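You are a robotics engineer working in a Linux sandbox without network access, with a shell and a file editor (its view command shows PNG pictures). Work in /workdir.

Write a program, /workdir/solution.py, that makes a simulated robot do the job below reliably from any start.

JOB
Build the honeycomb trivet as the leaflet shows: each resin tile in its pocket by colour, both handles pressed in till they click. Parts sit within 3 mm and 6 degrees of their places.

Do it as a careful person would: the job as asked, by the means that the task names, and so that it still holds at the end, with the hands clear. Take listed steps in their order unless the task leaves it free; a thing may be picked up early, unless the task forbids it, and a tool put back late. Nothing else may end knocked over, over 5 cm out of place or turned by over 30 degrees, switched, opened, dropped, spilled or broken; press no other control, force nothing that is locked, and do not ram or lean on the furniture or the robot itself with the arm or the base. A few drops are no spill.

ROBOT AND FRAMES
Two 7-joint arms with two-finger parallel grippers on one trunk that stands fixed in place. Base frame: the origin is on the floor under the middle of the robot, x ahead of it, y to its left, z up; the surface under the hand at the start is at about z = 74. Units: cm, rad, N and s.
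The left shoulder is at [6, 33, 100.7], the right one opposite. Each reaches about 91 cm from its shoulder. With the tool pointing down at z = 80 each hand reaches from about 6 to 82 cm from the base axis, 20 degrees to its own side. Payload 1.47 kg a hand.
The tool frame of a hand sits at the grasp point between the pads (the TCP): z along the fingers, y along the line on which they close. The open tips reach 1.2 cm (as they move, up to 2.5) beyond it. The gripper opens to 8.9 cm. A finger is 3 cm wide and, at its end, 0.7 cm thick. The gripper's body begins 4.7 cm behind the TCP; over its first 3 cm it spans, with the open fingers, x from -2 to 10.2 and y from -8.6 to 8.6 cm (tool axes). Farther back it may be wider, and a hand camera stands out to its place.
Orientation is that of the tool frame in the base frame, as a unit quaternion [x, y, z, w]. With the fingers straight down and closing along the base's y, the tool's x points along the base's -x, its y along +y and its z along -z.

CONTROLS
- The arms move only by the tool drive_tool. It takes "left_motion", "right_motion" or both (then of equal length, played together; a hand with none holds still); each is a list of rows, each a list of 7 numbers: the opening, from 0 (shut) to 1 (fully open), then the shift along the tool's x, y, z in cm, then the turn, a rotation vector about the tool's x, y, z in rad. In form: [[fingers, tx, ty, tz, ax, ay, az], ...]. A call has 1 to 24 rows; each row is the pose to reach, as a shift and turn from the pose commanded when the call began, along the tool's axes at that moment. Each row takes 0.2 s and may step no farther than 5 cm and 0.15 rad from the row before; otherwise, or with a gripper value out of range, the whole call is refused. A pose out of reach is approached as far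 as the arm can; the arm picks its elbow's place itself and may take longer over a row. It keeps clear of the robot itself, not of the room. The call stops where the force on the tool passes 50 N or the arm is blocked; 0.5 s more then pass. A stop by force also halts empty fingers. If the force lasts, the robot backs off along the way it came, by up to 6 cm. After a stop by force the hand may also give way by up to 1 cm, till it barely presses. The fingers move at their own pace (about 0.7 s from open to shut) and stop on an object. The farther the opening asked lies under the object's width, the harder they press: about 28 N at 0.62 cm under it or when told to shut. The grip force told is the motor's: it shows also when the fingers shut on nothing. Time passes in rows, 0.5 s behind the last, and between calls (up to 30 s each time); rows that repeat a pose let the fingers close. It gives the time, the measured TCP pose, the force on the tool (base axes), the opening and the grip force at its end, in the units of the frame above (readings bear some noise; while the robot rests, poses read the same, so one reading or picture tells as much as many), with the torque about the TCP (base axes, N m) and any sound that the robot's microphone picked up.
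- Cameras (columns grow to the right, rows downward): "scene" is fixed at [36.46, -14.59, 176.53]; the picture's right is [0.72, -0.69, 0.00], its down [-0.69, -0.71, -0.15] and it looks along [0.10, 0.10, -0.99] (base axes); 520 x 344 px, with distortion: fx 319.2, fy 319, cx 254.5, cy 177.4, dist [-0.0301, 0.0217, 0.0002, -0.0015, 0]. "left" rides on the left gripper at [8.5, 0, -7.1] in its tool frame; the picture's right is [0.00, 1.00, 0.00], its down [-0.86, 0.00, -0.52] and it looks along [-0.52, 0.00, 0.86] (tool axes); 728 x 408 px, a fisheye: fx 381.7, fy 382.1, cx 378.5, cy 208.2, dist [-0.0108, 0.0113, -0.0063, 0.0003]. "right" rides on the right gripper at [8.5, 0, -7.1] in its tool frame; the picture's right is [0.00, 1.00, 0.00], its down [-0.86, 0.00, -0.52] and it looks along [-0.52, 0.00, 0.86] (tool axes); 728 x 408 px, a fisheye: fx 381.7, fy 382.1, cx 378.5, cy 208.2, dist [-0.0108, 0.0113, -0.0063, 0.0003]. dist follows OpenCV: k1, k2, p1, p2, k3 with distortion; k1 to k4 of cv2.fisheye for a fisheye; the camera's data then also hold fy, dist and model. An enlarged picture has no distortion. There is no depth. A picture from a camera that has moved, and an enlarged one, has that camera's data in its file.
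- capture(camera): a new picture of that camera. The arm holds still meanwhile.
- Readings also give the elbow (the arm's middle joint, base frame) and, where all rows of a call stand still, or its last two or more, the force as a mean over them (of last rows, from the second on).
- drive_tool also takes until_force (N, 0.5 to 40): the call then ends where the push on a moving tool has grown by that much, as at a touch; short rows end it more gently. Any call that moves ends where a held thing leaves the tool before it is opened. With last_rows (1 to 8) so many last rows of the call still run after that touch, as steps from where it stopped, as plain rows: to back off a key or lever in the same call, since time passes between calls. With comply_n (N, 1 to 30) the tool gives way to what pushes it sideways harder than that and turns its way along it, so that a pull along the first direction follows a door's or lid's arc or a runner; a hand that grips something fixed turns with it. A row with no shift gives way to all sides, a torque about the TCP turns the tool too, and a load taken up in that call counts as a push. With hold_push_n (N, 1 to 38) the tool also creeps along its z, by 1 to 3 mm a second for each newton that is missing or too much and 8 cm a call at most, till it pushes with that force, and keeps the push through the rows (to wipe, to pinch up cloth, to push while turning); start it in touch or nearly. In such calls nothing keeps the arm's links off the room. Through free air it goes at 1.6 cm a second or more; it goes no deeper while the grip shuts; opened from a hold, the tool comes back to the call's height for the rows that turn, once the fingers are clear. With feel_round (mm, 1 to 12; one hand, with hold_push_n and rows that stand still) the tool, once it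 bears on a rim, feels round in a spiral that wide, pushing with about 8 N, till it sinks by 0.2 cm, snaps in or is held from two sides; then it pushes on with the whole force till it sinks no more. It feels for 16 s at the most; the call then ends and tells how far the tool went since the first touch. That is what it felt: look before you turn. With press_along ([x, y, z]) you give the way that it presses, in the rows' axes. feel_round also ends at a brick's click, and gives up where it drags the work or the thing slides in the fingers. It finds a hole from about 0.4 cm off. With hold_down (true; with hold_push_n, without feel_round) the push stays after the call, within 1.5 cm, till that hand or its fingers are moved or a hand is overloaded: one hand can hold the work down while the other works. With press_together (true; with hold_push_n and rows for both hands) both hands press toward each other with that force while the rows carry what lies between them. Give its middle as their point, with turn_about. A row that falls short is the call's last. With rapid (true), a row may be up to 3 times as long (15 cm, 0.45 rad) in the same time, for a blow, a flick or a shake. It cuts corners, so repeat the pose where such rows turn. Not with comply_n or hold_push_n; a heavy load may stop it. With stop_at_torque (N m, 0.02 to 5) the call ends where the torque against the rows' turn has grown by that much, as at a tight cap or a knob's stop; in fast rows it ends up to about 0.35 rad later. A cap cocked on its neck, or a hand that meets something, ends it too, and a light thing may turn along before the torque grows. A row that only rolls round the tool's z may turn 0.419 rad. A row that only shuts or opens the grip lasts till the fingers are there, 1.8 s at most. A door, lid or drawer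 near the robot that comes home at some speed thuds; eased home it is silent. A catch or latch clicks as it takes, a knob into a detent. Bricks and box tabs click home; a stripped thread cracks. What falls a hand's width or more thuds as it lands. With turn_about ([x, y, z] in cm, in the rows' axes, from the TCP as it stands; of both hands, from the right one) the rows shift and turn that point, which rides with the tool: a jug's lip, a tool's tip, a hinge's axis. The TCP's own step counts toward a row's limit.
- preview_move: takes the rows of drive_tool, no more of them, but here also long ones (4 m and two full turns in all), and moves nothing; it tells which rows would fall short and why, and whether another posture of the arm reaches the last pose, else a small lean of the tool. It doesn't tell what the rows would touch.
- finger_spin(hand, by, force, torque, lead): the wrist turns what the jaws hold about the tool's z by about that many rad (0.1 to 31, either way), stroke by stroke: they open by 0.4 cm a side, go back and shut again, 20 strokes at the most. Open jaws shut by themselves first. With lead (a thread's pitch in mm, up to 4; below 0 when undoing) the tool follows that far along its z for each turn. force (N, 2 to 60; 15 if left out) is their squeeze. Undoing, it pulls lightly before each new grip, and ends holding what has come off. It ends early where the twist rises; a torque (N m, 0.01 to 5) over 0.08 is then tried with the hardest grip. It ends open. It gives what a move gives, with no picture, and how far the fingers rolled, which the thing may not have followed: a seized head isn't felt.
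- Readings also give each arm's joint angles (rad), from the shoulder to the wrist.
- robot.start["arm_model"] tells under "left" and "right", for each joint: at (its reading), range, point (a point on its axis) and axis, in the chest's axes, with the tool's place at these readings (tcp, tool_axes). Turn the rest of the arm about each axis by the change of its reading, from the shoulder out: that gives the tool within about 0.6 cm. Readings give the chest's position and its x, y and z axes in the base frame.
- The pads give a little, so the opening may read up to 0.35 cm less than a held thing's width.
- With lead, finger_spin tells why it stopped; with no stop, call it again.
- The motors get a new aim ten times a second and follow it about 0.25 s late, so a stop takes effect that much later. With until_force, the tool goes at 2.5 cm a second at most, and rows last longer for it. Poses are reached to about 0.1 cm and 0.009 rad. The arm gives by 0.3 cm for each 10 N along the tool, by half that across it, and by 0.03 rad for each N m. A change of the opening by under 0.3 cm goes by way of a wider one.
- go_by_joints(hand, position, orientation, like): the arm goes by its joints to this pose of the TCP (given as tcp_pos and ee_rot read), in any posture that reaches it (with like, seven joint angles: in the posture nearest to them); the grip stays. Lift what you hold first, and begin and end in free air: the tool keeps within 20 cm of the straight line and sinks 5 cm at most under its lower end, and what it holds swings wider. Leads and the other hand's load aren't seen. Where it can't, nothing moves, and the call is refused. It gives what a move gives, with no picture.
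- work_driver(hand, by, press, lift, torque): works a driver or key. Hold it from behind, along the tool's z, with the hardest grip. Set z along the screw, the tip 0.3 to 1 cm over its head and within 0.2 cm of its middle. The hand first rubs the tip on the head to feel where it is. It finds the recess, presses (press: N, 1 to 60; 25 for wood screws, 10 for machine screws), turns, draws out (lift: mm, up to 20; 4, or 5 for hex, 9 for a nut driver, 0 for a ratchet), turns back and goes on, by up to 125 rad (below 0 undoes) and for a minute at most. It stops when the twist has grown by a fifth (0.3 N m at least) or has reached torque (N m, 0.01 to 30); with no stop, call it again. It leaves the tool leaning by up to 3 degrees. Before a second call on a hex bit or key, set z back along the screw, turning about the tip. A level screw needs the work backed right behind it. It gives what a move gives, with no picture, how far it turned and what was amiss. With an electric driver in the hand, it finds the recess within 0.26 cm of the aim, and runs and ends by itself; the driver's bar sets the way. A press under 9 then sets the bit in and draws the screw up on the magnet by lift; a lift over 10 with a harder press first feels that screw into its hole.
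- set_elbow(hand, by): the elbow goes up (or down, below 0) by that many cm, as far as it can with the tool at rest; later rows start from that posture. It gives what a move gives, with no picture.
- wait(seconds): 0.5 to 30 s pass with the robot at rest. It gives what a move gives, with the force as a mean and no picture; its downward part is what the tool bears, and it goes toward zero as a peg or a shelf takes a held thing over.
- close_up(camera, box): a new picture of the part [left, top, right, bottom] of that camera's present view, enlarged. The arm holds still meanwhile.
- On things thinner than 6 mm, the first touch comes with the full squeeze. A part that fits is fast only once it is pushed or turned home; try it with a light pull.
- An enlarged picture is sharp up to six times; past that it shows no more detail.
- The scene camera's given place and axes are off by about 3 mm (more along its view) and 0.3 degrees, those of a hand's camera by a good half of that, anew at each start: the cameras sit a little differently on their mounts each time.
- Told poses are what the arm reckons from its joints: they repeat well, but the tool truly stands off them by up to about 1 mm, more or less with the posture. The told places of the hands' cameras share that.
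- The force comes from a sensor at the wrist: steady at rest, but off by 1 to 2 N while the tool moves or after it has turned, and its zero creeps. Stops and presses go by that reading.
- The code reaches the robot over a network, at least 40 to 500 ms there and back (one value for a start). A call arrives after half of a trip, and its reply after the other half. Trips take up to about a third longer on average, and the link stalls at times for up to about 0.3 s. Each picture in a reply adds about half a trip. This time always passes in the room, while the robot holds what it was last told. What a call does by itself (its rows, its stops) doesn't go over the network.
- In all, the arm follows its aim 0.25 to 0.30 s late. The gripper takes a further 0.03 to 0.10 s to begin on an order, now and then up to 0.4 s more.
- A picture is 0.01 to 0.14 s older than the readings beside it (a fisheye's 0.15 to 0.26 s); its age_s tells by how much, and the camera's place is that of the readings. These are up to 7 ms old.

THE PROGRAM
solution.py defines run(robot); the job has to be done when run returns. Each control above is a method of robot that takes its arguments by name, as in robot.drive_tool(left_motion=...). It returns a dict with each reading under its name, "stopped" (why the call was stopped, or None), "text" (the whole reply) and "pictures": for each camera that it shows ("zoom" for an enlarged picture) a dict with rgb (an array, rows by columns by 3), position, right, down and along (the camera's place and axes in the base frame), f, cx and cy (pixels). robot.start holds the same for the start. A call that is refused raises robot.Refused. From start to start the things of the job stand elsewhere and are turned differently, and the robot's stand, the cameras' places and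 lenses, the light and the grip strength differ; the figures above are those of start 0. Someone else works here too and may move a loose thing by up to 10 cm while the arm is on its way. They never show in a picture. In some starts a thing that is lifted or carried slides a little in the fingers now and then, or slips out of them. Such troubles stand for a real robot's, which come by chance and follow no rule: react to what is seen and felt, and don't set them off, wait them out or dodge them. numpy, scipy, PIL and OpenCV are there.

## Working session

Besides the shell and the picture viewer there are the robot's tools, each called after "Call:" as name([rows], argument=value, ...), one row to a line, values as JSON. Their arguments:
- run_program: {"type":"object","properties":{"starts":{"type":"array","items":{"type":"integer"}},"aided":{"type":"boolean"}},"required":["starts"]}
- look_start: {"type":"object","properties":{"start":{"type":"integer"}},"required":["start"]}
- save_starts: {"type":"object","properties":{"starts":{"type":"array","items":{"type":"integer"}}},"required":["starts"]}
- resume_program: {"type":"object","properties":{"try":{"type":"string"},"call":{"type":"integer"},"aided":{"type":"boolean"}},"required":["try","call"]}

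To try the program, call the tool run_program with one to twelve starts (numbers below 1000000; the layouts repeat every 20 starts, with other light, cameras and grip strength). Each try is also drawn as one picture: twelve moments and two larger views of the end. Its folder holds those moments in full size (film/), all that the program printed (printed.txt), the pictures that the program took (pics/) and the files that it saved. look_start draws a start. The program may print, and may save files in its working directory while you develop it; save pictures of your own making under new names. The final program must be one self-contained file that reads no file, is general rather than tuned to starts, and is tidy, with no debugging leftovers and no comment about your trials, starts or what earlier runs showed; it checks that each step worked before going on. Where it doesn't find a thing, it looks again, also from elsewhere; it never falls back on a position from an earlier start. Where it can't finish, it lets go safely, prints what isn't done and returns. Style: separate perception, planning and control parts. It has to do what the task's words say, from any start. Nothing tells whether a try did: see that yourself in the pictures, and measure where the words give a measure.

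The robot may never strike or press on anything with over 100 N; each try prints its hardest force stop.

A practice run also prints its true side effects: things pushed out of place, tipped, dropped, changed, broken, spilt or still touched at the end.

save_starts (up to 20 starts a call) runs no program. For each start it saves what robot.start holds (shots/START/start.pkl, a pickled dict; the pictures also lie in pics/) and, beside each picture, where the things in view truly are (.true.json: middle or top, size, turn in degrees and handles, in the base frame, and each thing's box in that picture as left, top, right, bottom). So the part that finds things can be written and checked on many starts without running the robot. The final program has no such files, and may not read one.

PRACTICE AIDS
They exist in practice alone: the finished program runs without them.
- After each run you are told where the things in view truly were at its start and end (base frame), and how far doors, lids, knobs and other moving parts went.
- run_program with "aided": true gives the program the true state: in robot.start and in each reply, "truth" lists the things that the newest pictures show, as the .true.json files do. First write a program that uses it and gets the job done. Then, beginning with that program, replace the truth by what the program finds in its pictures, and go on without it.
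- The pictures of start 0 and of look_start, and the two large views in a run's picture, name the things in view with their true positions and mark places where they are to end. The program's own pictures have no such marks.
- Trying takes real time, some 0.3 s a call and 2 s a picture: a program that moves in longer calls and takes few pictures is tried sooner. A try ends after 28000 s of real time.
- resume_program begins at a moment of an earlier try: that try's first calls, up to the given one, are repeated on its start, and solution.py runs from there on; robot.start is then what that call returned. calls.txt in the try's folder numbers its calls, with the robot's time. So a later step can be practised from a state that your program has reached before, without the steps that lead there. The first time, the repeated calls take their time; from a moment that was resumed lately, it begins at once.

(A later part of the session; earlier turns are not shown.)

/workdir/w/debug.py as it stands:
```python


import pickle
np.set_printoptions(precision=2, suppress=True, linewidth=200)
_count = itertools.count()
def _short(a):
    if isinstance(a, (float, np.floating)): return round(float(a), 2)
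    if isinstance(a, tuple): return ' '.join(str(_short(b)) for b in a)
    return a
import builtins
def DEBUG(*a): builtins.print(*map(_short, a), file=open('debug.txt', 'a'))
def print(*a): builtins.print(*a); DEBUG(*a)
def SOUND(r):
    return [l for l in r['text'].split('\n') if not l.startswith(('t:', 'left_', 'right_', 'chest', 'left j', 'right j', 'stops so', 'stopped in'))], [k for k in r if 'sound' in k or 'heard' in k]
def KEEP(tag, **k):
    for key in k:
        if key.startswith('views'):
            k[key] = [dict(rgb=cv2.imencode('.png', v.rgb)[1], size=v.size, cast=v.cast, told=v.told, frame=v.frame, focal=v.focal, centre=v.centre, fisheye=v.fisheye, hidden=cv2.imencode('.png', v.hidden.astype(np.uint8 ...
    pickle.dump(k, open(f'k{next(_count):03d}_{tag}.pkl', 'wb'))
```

Call:
run_program(starts=[2007,2128,2249,2370,2491,2512,2633])

```text
start 2007: the program ran to its end; ended at 791 s after 449 calls; force stops 0; side effects: none; picture: runs/021_start2007/film.png
truly, at the start (base frame, cm): trivet base middle [52.2, -3.1, 75.3], turned 0.0 degrees; red resin tile middle [65.7, 17.0, 75.9], turned -94.0 degrees; blue resin tile middle [57.3, -20.2, 75.9], turned -76.0 degrees; orange resin tile middle [46.9, 33.0, 75.5], turned 36.0 degrees; green resin tile middle [42.5, 18.0, 75.5], turned -3.0 degrees; black resin tile middle [67.3, -23.7, 75.9], turned 14.0 degrees; purple resin tile middle [46.0, -24.0, 75.9], turned 159.0 degrees; yellow resin tile middle [57.1, 19.0, 75.9], turned -6.0 degrees; walnut handle middle [65.6, 23.2, 75.7], turned -72.0 degrees; walnut handle middle [61.8, -29.0, 77.1], turned -90.0 degrees; three-tile board middle [57.3, -24.5, 74.9], turned -90.0 degrees; four-tile board middle [57.4, 21.9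, 74.9], turned -94.0 degrees; pink polishing cloth middle [64.7, -45.2, 76.5], its own corners [[67.6, -55.1, 74.7], [58.9, -51.0, 74.7], [59.2, -35.9, 75.1], [67.1, -39.1, 74.5]], 30% lying open; laundry basket middle [69.0, -45.5, 79.0], turned -90.0 degrees; orange t-shirt middle [60.3, 43.3, 77.1], its own corners (two of the hem, then the upper outer ends) [[57.0, 42.3, 74.7], [59.9, 41.8, 74.1], [66.5, 34.9, 74.1], [57.9, 53.2, 74.2]], the middle of its top edge [65.0, 46.0, 74.2], 21% lying open; blue polishing cloth middle [73.6, -45.5, 76.4], its own corners [[75.3, -40.0, 74.5], [68.4, -36.6, 74.5], [69.3, -52.5, 74.5], [79.1, -55.1, 74.7]], 31% lying open
truly, at the end (base frame, cm): trivet base middle [52.2, -3.1, 75.3], turned 0.0 degrees; red resin tile middle [57.7, -3.1, 76.9], turned -60.0 degrees; blue resin tile middle [55.0, 1.7, 76.9], turned 0.0 degrees; orange resin tile middle [49.5, 1.7, 76.9], turned 60.0 degrees; green resin tile middle [46.6, -3.1, 76.9], turned 0.0 degrees; black resin tile middle [49.5, -8.0, 76.9], turned 0.0 degrees; purple resin tile middle [54.9, -7.8, 76.9], turned -60.0 degrees; yellow resin tile middle [52.2, -3.1, 76.9], turned -1.0 degrees; walnut handle middle [62.9, -3.1, 77.9], turned -180.0 degrees; walnut handle middle [41.5, -3.1, 77.9], turned 180.0 degrees; orange t-shirt middle [60.3, 43.3, 77.1], its own corners (two of the hem, then the upper outer ends) [[57.0, 42.3, 74.7], [59.9, 41.8, 74.1], [66.5, 34.9, 74.1], [57.9, 53.2, 74.2]], the middle of its top edge [65.0, 46.0, 74.2], 21% lying open; pink polishing cloth middle [64.7, -45.2, 76.5], its own corners [[67.6, -55.1, 74.7], [58.9, -51.0, 74.7], [59.2, -35.9, 75.1], [67.1, -39.1, 74.5]], 30% lying open; clamp knob middle [65.0, 62.0, 75.0],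 turned 90.0 degrees; laundry basket middle [69.0, -45.5, 79.0], turned -90.0 degrees; blue polishing cloth middle [73.6, -45.5, 76.4], its own corners [[75.3, -40.0, 74.5], [68.4, -36.6, 74.5], [69.3, -52.5, 74.5], [79.1, -55.1, 74.7]], 31% lying open
Setback: stopped in row 2 (left hand): the held thing left the tool.
Setback: stopped in row 7 (right hand): the held thing left the tool.
Setback: stopped in row 5 (right hand): the held thing left the tool.
The trivet is built.

start 2128: the program ran to its end; ended at 686 s after 393 calls; force stops 0; side effects: none; picture: runs/021_start2128/film.png
truly, at the start (base frame, cm): trivet base middle [40.1, -3.4, 75.3], turned 171.0 degrees; red resin tile middle [66.0, 13.2, 75.9], turned -90.0 degrees; blue resin tile middle [51.0, -26.8, 75.9], turned -80.0 degrees; orange resin tile middle [35.0, 28.0, 75.0], turned -42.0 degrees; green resin tile middle [36.3, 17.0, 75.0], turned 126.0 degrees; black resin tile middle [67.8, -6.1, 75.0], turned 92.0 degrees; purple resin tile middle [43.3, -24.6, 75.6], turned -164.0 degrees; yellow resin tile middle [57.3, 13.2, 75.9], turned -79.0 degrees; walnut handle middle [61.8, 22.0, 77.1], turned -90.0 degrees; walnut handle middle [61.8, -34.0, 77.1], turned -90.0 degrees; four-tile board middle [57.3, 17.5, 74.9], turned -90.0 degrees; three-tile board middle [57.3, -29.5, 74.9], turned -90.0 degrees
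truly, at the end (base frame, cm): trivet base middle [40.1, -3.4, 75.3], turned 171.0 degrees; red resin tile middle [34.6, -2.7, 76.9], turned -68.0 degrees; blue resin tile middle [36.7, -7.7, 76.9], turned -8.0 degrees; orange resin tile middle [42.1, -8.5, 76.9], turned 52.0 degrees; green resin tile middle [45.5, -4.2, 76.9], turned 111.0 degrees; black resin tile middle [43.6, 0.9, 76.9], turned 171.0 degrees; purple resin tile middle [38.1, 1.7, 76.9], turned 171.0 degrees; yellow resin tile middle [40.1, -3.4, 76.9], turned -68.0 degrees; walnut handle middle [29.5, -1.8, 77.9], turned -8.0 degrees; walnut handle middle [50.6, -5.0, 77.9], turned -8.0 degrees; pink polishing cloth middle [64.7, -50.2, 76.5], its own corners [[67.6, -60.1, 74.7], [58.9, -56.0, 74.7], [59.2, -40.9, 75.1], [67.1, -44.1, 74.5]], 30% lying open; orange t-shirt middle [60.3, 38.3, 77.1], its own corners (two of the hem, then the upper outer ends) [[57.0, 37.3, 74.7], [59.9, 36.8, 74.1], [66.5, 29.9, 74.1], [57.9, 48.2, 74.2]], the middle of its top edge [65.0, 41.0, 74.2], 21% lying open; laundry basket middle [69.0, -50.5, 79.0], turned -90.0 degrees; three-tile board middle [57.3, -29.5, 74.9], turned -90.0 degrees; blue polishing cloth middle [73.6, -50.5, 76.4], its own corners [[75.3, -45.0, 74.5], [68.4, -41.6, 74.5], [69.3, -57.5, 74.5], [79.1, -60.1, 74.7]], 31% lying open
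Setback: stopped in row 5 (left hand): the held thing left the tool.
The trivet is built.

start 2249: the program ran to its end; ended at 633 s after 381 calls; force stops 0; side effects: none; picture: runs/021_start2249/film.png
truly, at the start (base frame, cm): trivet base middle [49.9, -3.8, 75.3], turned 178.0 degrees; red resin tile middle [71.0, 18.2, 75.9], turned -90.0 degrees; blue resin tile middle [61.4, -22.8, 75.9], turned 44.0 degrees; orange resin tile middle [36.6, 18.0, 75.0], turned 44.0 degrees; green resin tile middle [45.5, 11.4, 75.0], turned -166.0 degrees; black resin tile middle [69.8, -5.4, 75.0], turned -16.0 degrees; purple resin tile middle [50.9, -26.9, 75.9], turned 123.0 degrees; yellow resin tile middle [62.5, 17.3, 75.9], turned 22.0 degrees; walnut handle middle [66.8, 27.0, 77.1], turned -90.0 degrees; walnut handle middle [67.2, -29.2, 77.1], turned -86.0 degrees; three-tile board middle [62.4, -25.0, 74.9], turned -86.0 degrees; four-tile board middle [62.3, 22.5, 74.9], turned -90.0 degrees
truly, at the end (base frame, cm): trivet base middle [49.9, -3.8, 75.3], turned 178.0 degrees; red resin tile middle [44.4, -3.7, 76.9], turned -62.0 degrees; blue resin tile middle [47.0, -8.4, 76.9], turned 118.0 degrees; orange resin tile middle [52.5, -8.7, 76.9], turned 58.0 degrees; green resin tile middle [55.4, -3.9, 76.9], turned 178.0 degrees; black resin tile middle [52.8, 0.9, 76.9], turned -2.0 degrees; purple resin tile middle [47.3, 1.0, 76.9], turned 118.0 degrees; yellow resin tile middle [49.8, -3.8, 76.9], turned -2.0 degrees; walnut handle middle [39.2, -3.5, 77.9], turned -2.0 degrees; walnut handle middle [60.6, -4.1, 77.9], turned -2.0 degrees; pink polishing cloth middle [69.7, -45.2, 76.5], its own corners [[72.6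, -55.1, 74.7], [63.9, -51.0, 74.7], [64.2, -35.9, 75.1], [72.1, -39.1, 74.5]], 30% lying open; laundry basket middle [74.0, -45.5, 79.0], turned -90.0 degrees
The trivet is built.

start 2370: the program ran to its end; ended at 760 s after 409 calls; force stops 0; side effects: none; picture: runs/021_start2370/film.png
truly, at the start (base frame, cm): trivet base middle [43.6, -2.0, 75.3], turned 166.0 degrees; red resin tile middle [66.0, 18.2, 75.9], turned -90.0 degrees; blue resin tile middle [57.2, -20.2, 75.9], turned -73.0 degrees; orange resin tile middle [44.3, 31.5, 75.6], turned 134.0 degrees; green resin tile middle [38.1, 15.6, 75.0], turned -99.0 degrees; black resin tile middle [65.9, -19.8, 75.9], turned -104.0 degrees; purple resin tile middle [45.4, -24.4, 75.9], turned 27.0 degrees; yellow resin tile middle [58.4, 22.0, 75.9], turned -96.0 degrees; walnut handle middle [61.8, 27.0, 77.1], turned -90.0 degrees; walnut handle middle [61.2, -26.0, 76.8], turned 97.0 degrees; three-tile board middle [57.4, -24.5, 74.9], turned -87.0 degrees; pink polishing cloth middle [64.7, -45.2, 76.5], its own corners [[67.6, -55.1, 74.7], [58.9, -51.0, 74.7], [59.2, -35.9, 75.1], [67.1, -39.1, 74.5]], 30% lying open; laundry basket middle [69.0, -45.5, 79.0], turned -90.0 degrees; trivet leaflet middle [85.3, -6.2, 87.3], turned -95.0 degrees; blue polishing cloth middle [73.6, -45.5, 76.4], its own corners [[75.3, -40.0, 74.5], [68.4, -36.6, 74.5], [69.3, -52.5, 74.5], [79.1, -55.1, 74.7]], 31% lying open; four-tile board middle [57.3, 22.5, 74.9], turned -90.0 degrees
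truly, at the end (base frame, cm): trivet base middle [43.6, -2.0, 75.3], turned 166.0 degrees; red resin tile middle [38.3, -0.7, 76.9], turned -74.0 degrees; blue resin tile middle [39.8, -5.9, 76.9], turned -14.0 degrees; orange resin tile middle [45.0, -7.2, 76.9], turned -74.0 degrees; green resin tile middle [48.9, -3.4, 76.9], turned -73.0 degrees; black resin tile middle [47.4, 1.9, 76.9], turned -14.0 degrees; purple resin tile middle [42.1, 3.4, 76.9], turned 166.0 degrees; yellow resin tile middle [43.5, -2.1, 76.9], turned -75.0 degrees; walnut handle middle [33.2, 0.6, 77.9], turned -14.0 degrees; walnut handle middle [53.9, -4.7, 77.9], turned 166.0 degrees; orange t-shirt middle [60.3, 43.3, 77.1], its own corners (two of the hem, then the upper outer ends) [[57.0, 42.3, 74.7], [59.9, 41.8, 74.1], [66.5, 34.9, 74.1], [57.9, 53.2, 74.2]], the middle of its top edge [65.0, 46.0, 74.2], 21% lying open; pink polishing cloth middle [64.7, -45.2, 76.5], its own corners [[67.6, -55.1, 74.7], [58.9, -51.0, 74.7], [59.2, -35.9, 75.1], [67.1, -39.1, 74.5]], 30% lying open; laundry basket middle [69.0, -45.5, 79.0], turned -90.0 degrees; blue polishing cloth middle [73.6, -45.5, 76.4], its own corners [[75.3, -40.0, 74.5], [68.4, -36.6, 74.5], [69.3, -52.5, 74.5], [79.1, -55.1, 74.7]], 31% lying open
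Setback: stopped in row 10 (left hand): the held thing left the tool.
The trivet is built.

start 2491: the program ran to its end; ended at 984 s after 562 calls; force stops 0; side effects: none; picture: runs/021_start2491/film.png
truly, at the start (base frame, cm): trivet base middle [54.3, -6.6, 75.3], turned -88.0 degrees; red resin tile middle [73.7, 21.3, 75.0], turned -135.0 degrees; blue resin tile middle [57.3, -25.2, 75.9], turned -76.0 degrees; orange resin tile middle [44.3, 28.8, 75.0], turned 133.0 degrees; green resin tile middle [44.2, 15.0, 75.7], turned 135.0 degrees; black resin tile middle [68.4, -28.6, 75.9], turned -176.0 degrees; purple resin tile middle [49.5, -26.8, 75.9], turned 83.0 degrees; yellow resin tile middle [57.3, 13.2, 75.9], turned -79.0 degrees; walnut handle middle [61.2, 27.9, 75.3], turned -125.0 degrees; walnut handle middle [61.8, -34.0, 77.1], turned -90.0 degrees; three-tile board middle [57.3, -29.5, 74.9], turned -90.0 degrees; pink polishing cloth middle [64.7, -50.2, 76.5], its own corners [[67.6, -60.1, 74.7], [58.9, -56.0, 74.7], [59.1, -40.9, 75.1], [67.1, -44.2, 74.5]], 30% lying open; laundry basket middle [69.0, -50.5, 79.0], turned -90.0 degrees; blue polishing cloth middle [73.6, -50.5, 76.4], its own corners [[75.2, -45.1, 74.5], [68.4, -41.6, 74.5], [69.3, -57.5, 74.5], [79.1, -60.1, 74.7]], 31% lying open; trivet leaflet middle [82.6, -13.9, 87.3], turned -91.0 degrees; four-tile board middle [57.3, 17.5, 74.9], turned -90.0 degrees
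truly, at the end (base frame, cm): trivet base middle [54.3, -6.6, 75.3], turned -88.0 degrees; red resin tile middle [54.5, -12.2, 76.9], turned 92.0 degrees; blue resin tile middle [59.2, -9.2, 76.9], turned -88.0 degrees; orange resin tile middle [59.0, -3.7, 76.9], turned 92.0 degrees; green resin tile middle [54.1, -1.1, 76.9], turned -28.0 degrees; black resin tile middle [49.4, -4.0, 76.9], turned -88.0 degrees; purple resin tile middle [49.7, -9.5, 76.9], turned 152.0 degrees; yellow resin tile middle [54.2, -6.6, 76.9], turned -88.0 degrees; walnut handle middle [54.0, 4.1, 77.9], turned -88.0 degrees; walnut handle middle [54.7, -17.3, 77.9], turned 92.0 degrees; jig jaw middle [49.2, 56.6, 74.6], turned 90.0 degrees; jig jaw middle [57.5, 57.4, 74.6], turned -90.0 degrees; pink polishing cloth middle [64.7, -50.2, 76.5], its own corners [[67.6, -60.1, 74.7], [58.9, -56.0, 74.7], [59.1, -40.9, 75.1], [67.1, -44.2, 74.5]], 30% lying open; orange t-shirt middle [60.3, 38.3, 77.1], its own corners (two of the hem, then the upper outer ends) [[57.0, 37.3, 74.7], [59.9, 36.7, 74.1], [66.6, 30.0, 74.1], [57.9, 48.2, 74.2]], the middle of its top edge [65.0, 41.0, 74.2], 21% lying open; clamp knob middle [65.0, 57.0, 75.0], turned 90.0 degrees; laundry basket middle [69.0, -50.5, 79.0], turned -90.0 degrees
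Setback: the yellow tile isn't where it was.
Setback: stopped in row 10 (left hand): the held thing left the tool.
Setback: stopped in row 6 (right hand): the held thing left the tool.
Setback: stopped in row 5 (right hand): the held thing left the tool.
The trivet is built.

start 2512: the program ran to its end; ended at 716 s after 414 calls; force stops 0; side effects: none; picture: runs/021_start2512/film.png
truly, at the start (base frame, cm): trivet base middle [54.0, 4.0, 75.3], turned -90.0 degrees; red resin tile middle [66.0, 23.2, 75.9], turned -90.0 degrees; blue resin tile middle [57.3, -15.2, 75.9], turned -76.0 degrees; orange resin tile middle [48.5, 34.3, 75.9], turned 96.0 degrees; green resin tile middle [37.4, 18.5, 75.0], turned 127.0 degrees; black resin tile middle [65.2, -13.6, 75.9], turned -153.0 degrees; purple resin tile middle [37.0, -3.0, 75.0], turned -52.0 degrees; yellow resin tile middle [58.4, 22.9, 75.9], turned -27.0 degrees; walnut handle middle [61.4, 37.9, 75.2], turned 56.0 degrees; walnut handle middle [61.8, -24.0, 77.1], turned -90.0 degrees; four-tile board middle [57.3, 27.5, 74.9], turned -90.0 degrees; orange t-shirt middle [60.3, 48.3, 77.1], its own corners (two of the hem, then the upper outer ends) [[57.0, 47.3, 74.7], [59.9, 46.8, 74.1], [66.5, 39.9, 74.1], [57.9, 58.2, 74.2]], the middle of its top edge [65.0, 51.0, 74.2], 21% lying open; three-tile board middle [57.3, -19.5, 74.9], turned -90.0 degrees
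truly, at the end (base frame, cm): trivet base middle [54.0, 4.0, 75.3], turned -90.0 degrees; red resin tile middle [54.1, -1.5, 76.9], turned 31.0 degrees; blue resin tile middle [58.8, 1.3, 76.9], turned -90.0 degrees; orange resin tile middle [58.8, 6.8, 76.9], turned 150.0 degrees; green resin tile middle [53.9, 9.5, 76.9], turned -90.0 degrees; black resin tile middle [49.2, 6.7, 76.9], turned -150.0 degrees; purple resin tile middle [49.3, 1.3, 76.9], turned 30.0 degrees; yellow resin tile middle [54.0, 4.0, 76.9], turned -30.0 degrees; walnut handle middle [54.0, 14.7, 77.9], turned -90.0 degrees; walnut handle middle [54.0, -6.7, 77.9], turned -90.0 degrees; orange t-shirt middle [60.3, 48.3, 77.1], its own corners (two of the hem, then the upper outer ends) [[57.0, 47.3, 74.7], [59.9, 46.8, 74.1], [66.5, 39.9, 74.1], [57.9, 58.2, 74.2]], the middle of its top edge [65.0, 51.0, 74.2], 21% lying open; jig jaw middle [49.2, 66.6, 74.6], turned 90.0 degrees; jig jaw middle [57.5, 67.4, 74.6], turned -90.0 degrees; pink polishing cloth middle [64.7, -40.2, 76.5], its own corners [[67.6, -50.1, 74.7], [58.9, -46.0, 74.7], [59.2, -30.9, 75.1], [67.1, -34.1, 74.5]], 30% lying open; clamp knob middle [65.0, 67.0, 75.0], turned 90.0 degrees; laundry basket middle [69.0, -40.5, 79.0], turned -90.0 degrees
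Setback: the purple tile isn't where it was.
The trivet is built.

start 2633: the program ran to its end; ended at 701 s after 378 calls; force stops 0; side effects: none; picture: runs/021_start2633/film.png
truly, at the start (base frame, cm): trivet base middle [58.3, 1.1, 75.3], turned 12.0 degrees; red resin tile middle [71.0, 18.2, 75.9], turned -90.0 degrees; blue resin tile middle [62.3, -22.1, 75.9], turned 36.0 degrees; orange resin tile middle [55.1, 28.8, 75.9], turned 154.0 degrees; green resin tile middle [54.5, 19.5, 75.9], turned 5.0 degrees; black resin tile middle [77.2, -30.9, 75.5], turned 89.0 degrees; purple resin tile middle [49.9, -25.7, 75.9], turned 66.0 degrees; yellow resin tile middle [62.3, 18.2, 75.9], turned -79.0 degrees; walnut handle middle [66.8, 27.0, 77.1], turned -90.0 degrees; walnut handle middle [66.8, -29.0, 77.1], turned -90.0 degrees; jig jaw middle [54.2, 61.7, 74.6], turned 90.0 degrees; jig jaw middle [62.5, 62.4, 74.6], turned -90.0 degrees; three-tile board middle [62.3, -24.5, 74.9], turned -90.0 degrees; orange t-shirt middle [65.3, 43.3, 77.1], its own corners (two of the hem, then the upper outer ends) [[62.0, 42.3, 74.7], [64.9, 41.8, 74.1], [71.5, 34.9, 74.1], [62.9, 53.2, 74.2]], the middle of its top edge [70.0, 46.0, 74.2], 21% lying open; clamp knob middle [70.0, 62.0, 75.0], turned 90.0 degrees
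truly, at the end (base frame, cm): trivet base middle [58.3, 1.1, 75.3], turned 12.0 degrees; red resin tile middle [63.7, 2.2, 76.9], turned -48.0 degrees; blue resin tile middle [60.0, 6.4, 76.9], turned 132.0 degrees; orange resin tile middle [54.6, 5.1, 76.9], turned 133.0 degrees; green resin tile middle [52.9, 0.0, 76.9], turned 12.0 degrees; black resin tile middle [56.7, -4.2, 76.9], turned -168.0 degrees; purple resin tile middle [62.0, -3.0, 76.9], turned 73.0 degrees; yellow resin tile middle [58.4, 1.1, 76.9], turned -108.0 degrees; walnut handle middle [68.8, 3.4, 77.9], turned -168.0 degrees; walnut handle middle [47.8, -1.2, 77.9], turned -168.0 degrees; jig jaw middle [54.2, 61.7, 74.6], turned 90.0 degrees; jig jaw middle [62.5, 62.4, 74.6], turned -90.0 degrees; orange t-shirt middle [65.3, 43.3, 77.1], its own corners (two of the hem, then the upper outer ends) [[62.0, 42.3, 74.7], [64.9, 41.8, 74.1], [71.5, 34.9, 74.1], [62.9, 53.2, 74.2]], the middle of its top edge [70.0, 46.0, 74.2], 21% lying open; pink polishing cloth middle [69.7, -45.2, 76.5], its own corners [[72.6, -55.1, 74.7], [63.9, -51.0, 74.7], [64.2, -35.9, 75.1], [72.1, -39.1, 74.5]], 30% lying open; clamp knob middle [70.0, 62.0, 75.0], turned 90.0 degrees; laundry basket middle [74.0, -45.5, 79.0], turned -90.0 degrees
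The trivet is built.
```

```bash
cd /workdir; wc -l solution.py; md5sum solution.py; python3 -m py_compile solution.py && echo ok; grep -nE "open\(|np\.load|pickle|DEBUG|KEEP|truth|imwrite|imread" solution.py; ls runs | tail -8
```

```text
1964 solution.py
89bdca8d20975fb6b120d850b700e331  solution.py
ok
020_start1626
021_start2007
021_start2128
021_start2249
021_start2370
021_start2491
021_start2512
021_start2633
```

Call:
run_program(starts=[3014,3135,3256,3377,3498,3519])

```text
start 3014: the program ran to its end; ended at 614 s after 379 calls; force stops 0; side effects: none; picture: runs/022_start3014/film.png
truly, at the start (base frame, cm): trivet base middle [44.7, 8.6, 75.3], turned 180.0 degrees; red resin tile middle [65.0, 9.9, 75.0], turned -84.0 degrees; blue resin tile middle [51.9, -5.6, 75.8], turned 107.0 degrees; orange resin tile middle [46.4, 41.2, 75.7], turned -54.0 degrees; green resin tile middle [48.3, 21.2, 75.0], turned 94.0 degrees; black resin tile middle [66.2, -9.4, 75.9], turned -106.0 degrees; purple resin tile middle [35.9, -5.9, 75.0], turned 133.0 degrees; yellow resin tile middle [57.3, 28.2, 75.9], turned -79.0 degrees; walnut handle middle [61.8, 37.0, 77.1], turned -90.0 degrees; walnut handle middle [62.1, -18.3, 77.1], turned -89.0 degrees; three-tile board middle [57.6, -13.8, 74.9], turned -89.0 degrees; four-tile board middle [57.3, 32.5, 74.9], turned -90.0 degrees; orange t-shirt middle [60.3, 53.3, 77.1], its own corners (two of the hem, then the upper outer ends) [[57.0, 52.3, 74.7], [59.9, 51.8, 74.1], [66.5, 44.9, 74.1], [57.9, 63.2, 74.2]], the middle of its top edge [65.0, 56.0, 74.2], 21% lying open; pink polishing cloth middle [64.7, -35.2, 76.5], its own corners [[67.6, -45.1, 74.7], [58.9, -41.0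, 74.7], [59.1, -25.9, 75.1], [67.1, -29.1, 74.5]], 30% lying open; laundry basket middle [69.0, -35.5, 79.0], turned -90.0 degrees
truly, at the end (base frame, cm): trivet base middle [44.7, 8.6, 75.3], turned 180.0 degrees; red resin tile middle [39.3, 8.6, 76.9], turned -60.0 degrees; blue resin tile middle [42.0, 3.9, 76.9], turned 179.0 degrees; orange resin tile middle [47.5, 3.8, 76.9], turned -60.0 degrees; green resin tile middle [50.3, 8.6, 76.9], turned 120.0 degrees; black resin tile middle [47.5, 13.4, 76.9], turned 0.0 degrees; purple resin tile middle [42.0, 13.3, 76.9], turned 120.0 degrees; yellow resin tile middle [44.8, 8.6, 76.9], turned -60.0 degrees; walnut handle middle [34.0, 8.7, 77.9], turned 0.0 degrees; walnut handle middle [55.4, 8.5, 77.9], turned 0.0 degrees; orange t-shirt middle [60.3, 53.3, 77.1], its own corners (two of the hem, then the upper outer ends) [[57.0, 52.3, 74.7], [59.9, 51.8, 74.1], [66.5, 44.9, 74.1], [57.9, 63.2, 74.2]], the middle of its top edge [65.0, 56.0, 74.2], 21% lying open; four-tile board middle [57.3, 32.5, 74.9], turned -90.0 degrees; pink polishing cloth middle [64.7, -35.2, 76.5], its own corners [[67.6, -45.1, 74.7], [58.9, -41.0, 74.7], [59.1, -25.9, 75.1], [67.1, -29.1, 74.5]], 30% lying open; laundry basket middle [69.0, -35.5, 79.0], turned -90.0 degrees
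The trivet is built.

start 3135: the program ran to its end; ended at 771 s after 463 calls; force stops 0; side effects: none; picture: runs/022_start3135/film.png
truly, at the start (base frame, cm): trivet base middle [46.2, 9.9, 75.3], turned 6.0 degrees; red resin tile middle [66.0, 28.2, 75.9], turned -90.0 degrees; blue resin tile middle [54.5, -9.4, 75.9], turned 38.0 degrees; orange resin tile middle [38.8, 39.3, 75.0], turned -98.0 degrees; green resin tile middle [38.0, 27.9, 75.0], turned 61.0 degrees; black resin tile middle [66.0, -10.2, 75.9], turned -107.0 degrees; purple resin tile middle [36.4, -12.0, 75.0], turned 155.0 degrees; yellow resin tile middle [57.3, 28.2, 75.9], turned -79.0 degrees; walnut handle middle [61.8, 37.0, 77.1], turned -90.0 degrees; walnut handle middle [61.8, -19.0, 77.1], turned -90.0 degrees; four-tile board middle [57.3, 32.5, 74.9], turned -90.0 degrees; orange t-shirt middle [60.3, 53.3, 77.1], its own corners (two of the hem, then the upper outer ends) [[57.0, 52.3, 74.7], [59.9, 51.8, 74.1], [66.5, 44.9, 74.1], [57.9, 63.2, 74.2]], the middle of its top edge [65.0, 56.0, 74.2], 21% lying open; three-tile board middle [57.3, -14.5, 74.9], turned -90.0 degrees; trivet leaflet middle [83.8, 1.8, 87.3], turned -95.0 degrees; pink polishing cloth middle [64.7, -35.2, 76.5], its own corners [[67.6, -45.1, 74.7], [58.9, -41.0, 74.7], [59.1, -25.9, 75.1], [67.1, -29.1, 74.5]], 30% lying open; jig jaw middle [57.5, 72.4, 74.6], turned -90.0 degrees
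truly, at the end (base frame, cm): trivet base middle [46.2, 9.9, 75.3], turned 6.0 degrees; red resin tile middle [51.7, 10.4, 76.9], turned -54.0 degrees; blue resin tile middle [48.5, 14.9, 76.9], turned 66.0 degrees; orange resin tile middle [43.0, 14.3, 76.9], turned -114.0 degrees; green resin tile middle [40.7, 9.4, 76.9], turned 67.0 degrees; black resin tile middle [44.0, 4.9, 76.9], turned 6.0 degrees; purple resin tile middle [49.4, 5.5, 76.9], turned 126.0 degrees; yellow resin tile middle [46.2, 9.9, 76.9], turned -54.0 degrees; walnut handle middle [56.8, 11.0, 77.9], turned -174.0 degrees; walnut handle middle [35.5, 8.8, 77.9], turned 6.0 degrees; orange t-shirt middle [60.3, 53.3, 77.1], its own corners (two of the hem, then the upper outer ends) [[57.0, 52.3, 74.7], [59.9, 51.8, 74.1], [66.5, 44.9, 74.1], [57.9, 63.2, 74.2]], the middle of its top edge [65.0, 56.0, 74.2], 21% lying open; jig jaw middle [49.2, 71.6, 74.6], turned 90.0 degrees; jig jaw middle [57.5, 72.4, 74.6], turned -90.0 degrees; four-tile board middle [57.3, 32.5, 74.9], turned -90.0 degrees; pink polishing cloth middle [64.7, -35.2, 76.5], its own corners [[67.6, -45.1, 74.7], [58.9, -41.0, 74.7], [59.1, -25.9, 75.1], [67.1, -29.1, 74.5]], 30% lying open; laundry basket middle [69.0, -35.5, 79.0], turned -90.0 degrees
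Setback: stopped in row 5 (left hand): the held thing left the tool.
Setback: stopped in row 12 (right hand): the held thing left the tool.
The trivet is built.

start 3256: the program ran to its end; ended at 631 s after 386 calls; force stops 0; side effects: none; picture: runs/022_start3256/film.png
truly, at the start (base frame, cm): trivet base middle [59.0, -0.5, 75.3], turned 91.0 degrees; red resin tile middle [73.7, 11.2, 75.0], turned -51.0 degrees; blue resin tile middle [67.3, -20.2, 75.9], turned -76.0 degrees; orange resin tile middle [54.3, 30.2, 75.8], turned 128.0 degrees; green resin tile middle [50.0, 18.6, 75.0], turned -121.0 degrees; black resin tile middle [76.2, -9.2, 75.0], turned -40.0 degrees; purple resin tile middle [51.9, -26.5, 75.0], turned -113.0 degrees; yellow resin tile middle [60.7, 19.4, 75.9], turned -73.0 degrees; walnut handle middle [71.8, 27.0, 77.1], turned -90.0 degrees; walnut handle middle [71.8, -29.0, 77.1], turned -90.0 degrees; three-tile board middle [67.3, -24.5, 74.9], turned -90.0 degrees; four-tile board middle [67.3, 22.5, 74.9], turned -90.0 degrees
truly, at the end (base frame, cm): trivet base middle [59.0, -0.5, 75.3], turned 91.0 degrees; red resin tile middle [58.9, 5.0, 76.9], turned 31.0 degrees; blue resin tile middle [54.2, 2.1, 76.9], turned -89.0 degrees; orange resin tile middle [54.3, -3.3, 76.9], turned -89.0 degrees; green resin tile middle [59.2, -5.9, 76.9], turned -149.0 degrees; black resin tile middle [63.9, -3.1, 76.9], turned -89.0 degrees; purple resin tile middle [63.8, 2.3, 76.9], turned -29.0 degrees; yellow resin tile middle [59.0, -0.5, 76.9], turned -89.0 degrees; walnut handle middle [58.8, 10.2, 77.9], turned -89.0 degrees; walnut handle middle [59.2, -11.2, 77.9], turned -88.0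 degrees; jig jaw middle [59.2, 61.7, 74.6], turned 90.0 degrees; jig jaw middle [67.5, 62.4, 74.6], turned -90.0 degrees; orange t-shirt middle [70.3, 43.3, 77.1], its own corners (two of the hem, then the upper outer ends) [[67.0, 42.3, 74.7], [69.9, 41.8, 74.1], [76.5, 34.9, 74.1], [67.9, 53.2, 74.2]], the middle of its top edge [75.0, 46.0, 74.2], 21% lying open
The trivet is built.

start 3377: the program ran to its end; ended at 1407 s after 797 calls; force stops 0; side effects: none; picture: runs/022_start3377/film.png
truly, at the start (base frame, cm): trivet base middle [42.2, -8.5, 75.3], turned 1.0 degrees; red resin tile middle [67.8, 7.1, 75.5], turned 9.0 degrees; blue resin tile middle [57.3, -25.2, 75.9], turned -76.0 degrees; orange resin tile middle [45.9, 26.2, 75.7], turned 163.0 degrees; green resin tile middle [43.0, 13.6, 75.5], turned -47.0 degrees; black resin tile middle [66.0, -25.2, 75.9], turned -107.0 degrees; purple resin tile middle [52.7, -32.4, 75.9], turned -86.0 degrees; yellow resin tile middle [58.2, 16.2, 75.9], turned 138.0 degrees; walnut handle middle [61.8, 22.0, 77.1], turned -90.0 degrees; walnut handle middle [61.8, -34.0, 77.1], turned -90.0 degrees; four-tile board middle [57.3, 17.5, 74.9], turned -90.0 degrees; orange t-shirt middle [60.3, 38.3, 77.1], its own corners (two of the hem, then the upper outer ends) [[57.0, 37.3, 74.7], [59.9, 36.8, 74.1], [66.5, 29.9, 74.1], [57.9, 48.2, 74.2]], the middle of its top edge [65.0, 41.0, 74.2], 21% lying open; three-tile board middle [57.3, -29.5, 74.9], turned -90.0 degrees
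truly, at the end (base frame, cm): trivet base middle [42.2, -8.5, 75.3], turned 1.0 degrees; red resin tile middle [47.7, -8.5, 76.9], turned 61.0 degrees; blue resin tile middle [44.9, -3.7, 76.9], turned 1.0 degrees; orange resin tile middle [39.4, -3.8, 76.9], turned -179.0 degrees; green resin tile middle [37.4, 1.4, 76.5], turned 91.0 degrees; black resin tile middle [39.6, -13.3, 76.9], turned 1.0 degrees; purple resin tile middle [45.0, -13.2, 76.9], turned -180.0 degrees; yellow resin tile middle [42.3, -8.6, 76.9], turned 121.0 degrees; walnut handle middle [31.5, -8.7, 77.9], turned -179.0 degrees; walnut handle middle [52.9, -8.3, 77.9], turned -179.0 degrees; jig jaw middle [49.2, 56.6, 74.6], turned 90.0 degrees; jig jaw middle [57.5, 57.4, 74.6], turned -90.0 degrees; pink polishing cloth middle [64.7, -50.2, 76.5], its own corners [[67.6, -60.1, 74.7], [58.9, -56.0, 74.7], [59.2, -40.9, 75.1], [67.1, -44.1, 74.5]], 30% lying open; orange t-shirt middle [60.3, 38.3, 77.1], its own corners (two of the hem, then the upper outer ends) [[57.0, 37.3, 74.7], [59.9, 36.8, 74.1], [66.5, 29.9, 74.1], [57.9, 48.2, 74.2]], the middle of its top edge [65.0, 41.0, 74.2], 21% lying open; laundry basket middle [69.0, -50.5, 79.0], turned -90.0 degrees; three-tile board middle [57.3, -29.5, 74.9], turned -90.0 degrees
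Setback: the black tile isn't where it was.
Setback: stopped in row 5 (left hand): the held thing left the tool.
Setback: the green tile wasn't found.
Setback: the green tile wasn't found.
Not in place: green tile.

start 3498: the program ran to its end; ended at 590 s after 367 calls; force stops 0; side effects: none; picture: runs/022_start3498/film.png
truly, at the start (base frame, cm): trivet base middle [64.5, 4.1, 75.3], turned -95.0 degrees; red resin tile middle [75.4, 25.0, 75.9], turned -59.0 degrees; blue resin tile middle [67.7, -15.1, 75.9], turned -78.0 degrees; orange resin tile middle [60.7, 32.2, 75.9], turned 74.0 degrees; green resin tile middle [46.8, 22.4, 75.0], turned -115.0 degrees; black resin tile middle [76.4, -15.3, 75.9], turned -109.0 degrees; purple resin tile middle [55.5, -20.0, 75.9], turned 167.0 degrees; yellow resin tile middle [67.3, 23.2, 75.9], turned -79.0 degrees; walnut handle middle [71.8, 32.0, 77.1], turned -90.0 degrees; walnut handle middle [72.0, -24.0, 77.1], turned -92.0 degrees; jig jaw middle [59.2, 66.7, 74.6], turned 90.0 degrees; three-tile board middle [67.6, -19.4, 74.9], turned -92.0 degrees
truly, at the end (base frame, cm): trivet base middle [64.5, 4.1, 75.3], turned -95.0 degrees; red resin tile middle [64.0, -1.4, 76.9], turned -155.0 degrees; blue resin tile middle [69.1, 1.0, 76.9], turned -95.0 degrees; orange resin tile middle [69.6, 6.5, 76.9], turned 145.0 degrees; green resin tile middle [65.0, 9.6, 76.9], turned -95.0 degrees; black resin tile middle [59.9, 7.3, 76.9], turned 25.0 degrees; purple resin tile middle [59.6, 1.8, 76.9], turned -155.0 degrees; yellow resin tile middle [64.5, 4.1, 76.9], turned -95.0 degrees; walnut handle middle [65.4, 14.8, 77.9], turned -95.0 degrees; walnut handle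 middle [63.6, -6.5, 77.9], turned -95.0 degrees; orange t-shirt middle [70.3, 48.3, 77.1], its own corners (two of the hem, then the upper outer ends) [[67.0, 47.3, 74.7], [69.9, 46.8, 74.1], [76.5, 39.9, 74.1], [67.9, 58.2, 74.2]], the middle of its top edge [75.0, 51.0, 74.2], 21% lying open
The trivet is built.

start 3519: the program ran to its end; ended at 646 s after 379 calls; force stops 0; side effects: none; picture: runs/022_start3519/film.png
truly, at the start (base frame, cm): trivet base middle [54.2, 3.3, 75.3], turned -90.0 degrees; red resin tile middle [67.2, 26.2, 75.9], turned 106.0 degrees; blue resin tile middle [57.3, -15.2, 75.9], turned -76.0 degrees; orange resin tile middle [51.8, 33.7, 75.9], turned 47.0 degrees; green resin tile middle [32.8, 25.8, 75.0], turned 46.0 degrees; black resin tile middle [65.0, -16.3, 75.9], turned -16.0 degrees; purple resin tile middle [37.3, -0.8, 75.0], turned -146.0 degrees; yellow resin tile middle [57.8, 24.6, 75.9], turned 16.0 degrees; walnut handle middle [61.8, 32.0, 77.1], turned -90.0 degrees; walnut handle middle [61.8, -24.0, 77.1], turned -90.0 degrees; four-tile board middle [57.3, 27.5, 74.9], turned -90.0 degrees; orange t-shirt middle [60.3, 48.3, 77.1], its own corners (two of the hem, then the upper outer ends) [[57.1, 47.3, 74.7], [59.9, 46.7, 74.1], [66.5, 39.9, 74.1], [57.9, 58.2, 74.2]], the middle of its top edge [65.0, 51.0, 74.2], 21% lying open; pink polishing cloth middle [64.7, -40.2, 76.5], its own corners [[67.6, -50.1, 74.7], [58.9, -46.0, 74.7], [59.1, -30.9, 75.1], [67.1, -34.2, 74.5]], 30% lying open; laundry basket middle [69.0, -40.5, 79.0], turned -90.0 degrees
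truly, at the end (base frame, cm): trivet base middle [54.2, 3.3, 75.3], turned -90.0 degrees; red resin tile middle [54.1, -2.2, 76.9], turned 30.0 degrees; blue resin tile middle [59.0, 0.6, 76.9], turned -90.0 degrees; orange resin tile middle [59.0, 6.0, 76.9], turned -30.0 degrees; green resin tile middle [54.2, 8.8, 76.9], turned 30.0 degrees; black resin tile middle [49.4, 6.0, 76.9], turned -30.0 degrees; purple resin tile middle [49.5, 0.6, 76.9], turned -90.0 degrees; yellow resin tile middle [54.2, 3.3, 76.9], turned 30.0 degrees; walnut handle middle [54.2, 14.0, 77.9], turned -90.0 degrees; walnut handle middle [54.2, -7.4, 77.9], turned -90.0 degrees; orange t-shirt middle [60.3, 48.3, 77.1], its own corners (two of the hem, then the upper outer ends) [[57.1, 47.3, 74.7], [59.9, 46.7, 74.1], [66.5, 39.9, 74.1], [57.9, 58.2, 74.2]], the middle of its top edge [65.0, 51.0, 74.2], 21% lying open; pink polishing cloth middle [64.7, -40.2, 76.5], its own corners [[67.6, -50.1, 74.7], [58.9, -46.0, 74.7], [59.1, -30.9, 75.1], [67.1, -34.2, 74.5]], 30% lying open; laundry basket middle [69.0, -40.5, 79.0], turned -90.0 degrees; four-tile board middle [57.3, 27.5, 74.9], turned -90.0 degrees
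The trivet is built.
```

View /workdir/runs/022_start3377/film.png

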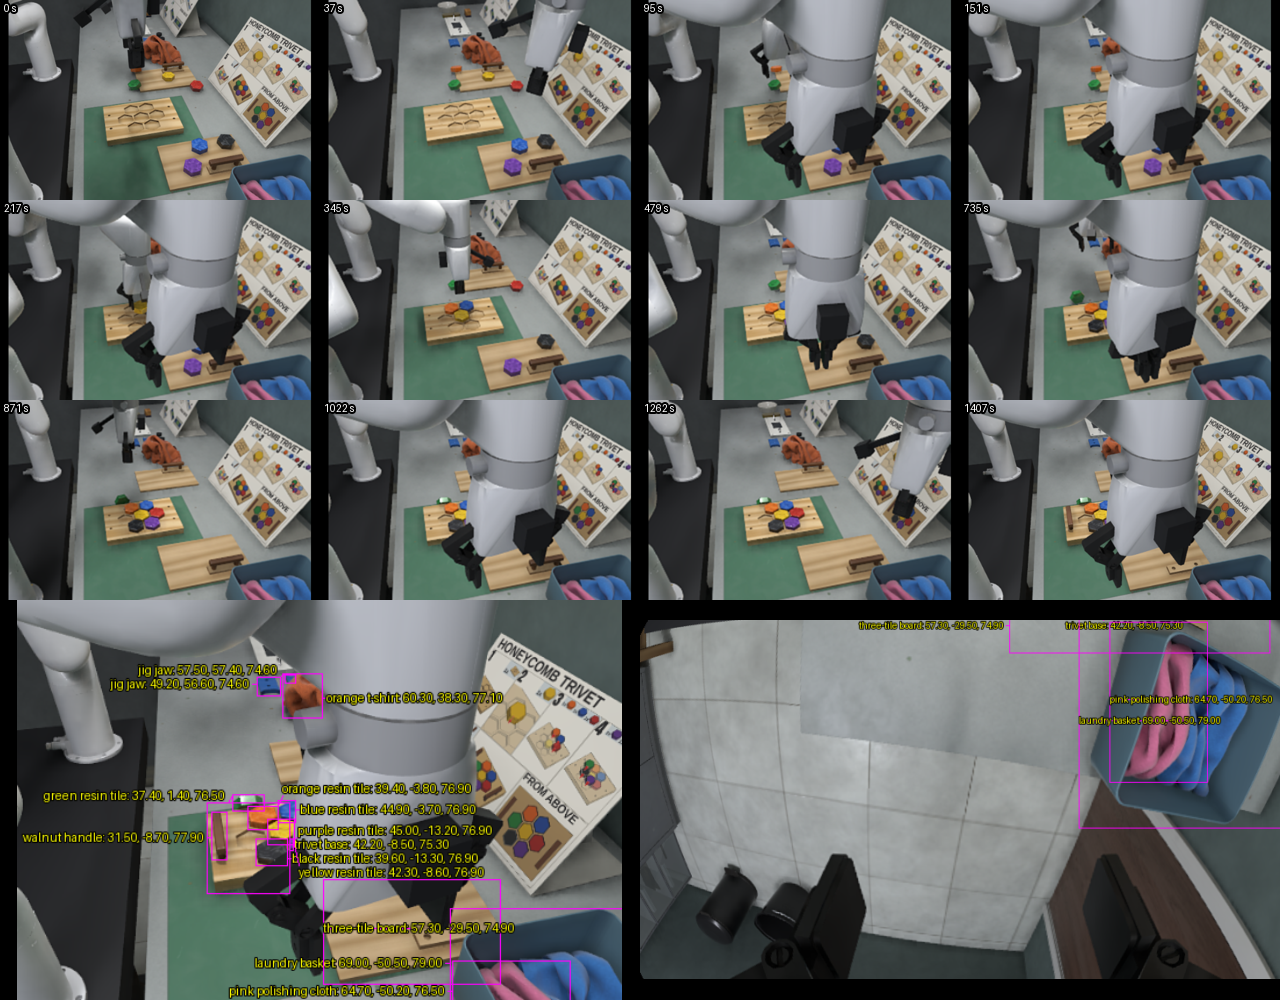

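```bash
cd /workdir; ls runs/022_start3377 runs/022_start3377/film; ls runs/022_start3377/pics | wc -l; cat runs/022_start3377/printed.txt; grep -n "left the tool" runs/022_start3377/calls.txt | head; wc -l src/*.py; cat release.sh mk.sh; ls
```

```text
runs/022_start3377:
calls.txt
film
film.png
pics
printed.txt
solution.py

runs/022_start3377/film:
00_0s.png
01_37s.png
02_95s.png
03_151s.png
04_217s.png
05_345s.png
06_479s.png
07_735s.png
08_871s.png
09_1022s.png
10_1262s.png
11_1407s.png
410
Setback: the black tile isn't where it was.
Setback: stopped in row 5 (left hand): the held thing left the tool.
Setback: the green tile wasn't found.
Setback: the green tile wasn't found.
Not in place: green tile.
  109 src/a_head.py
  137 src/b_shapes.py
  211 src/c_view.py
  455 src/d_find.py
  354 src/e_plan.py
  161 src/f_control.py
  560 src/g_job.py
 1987 total
cd /workdir; cat src/[a-z]_*.py | grep -v -E '^\s*(DEBUG|KEEP)\(' > solution.py; python -m py_compile solution.py
cd /workdir; cat src/[a-z]_*.py w/debug.py "$@" > solution.py; python -m py_compile solution.py
__pycache__
mk.sh
pics
release.sh
runs
shots
solution.py
src
start0
w
```

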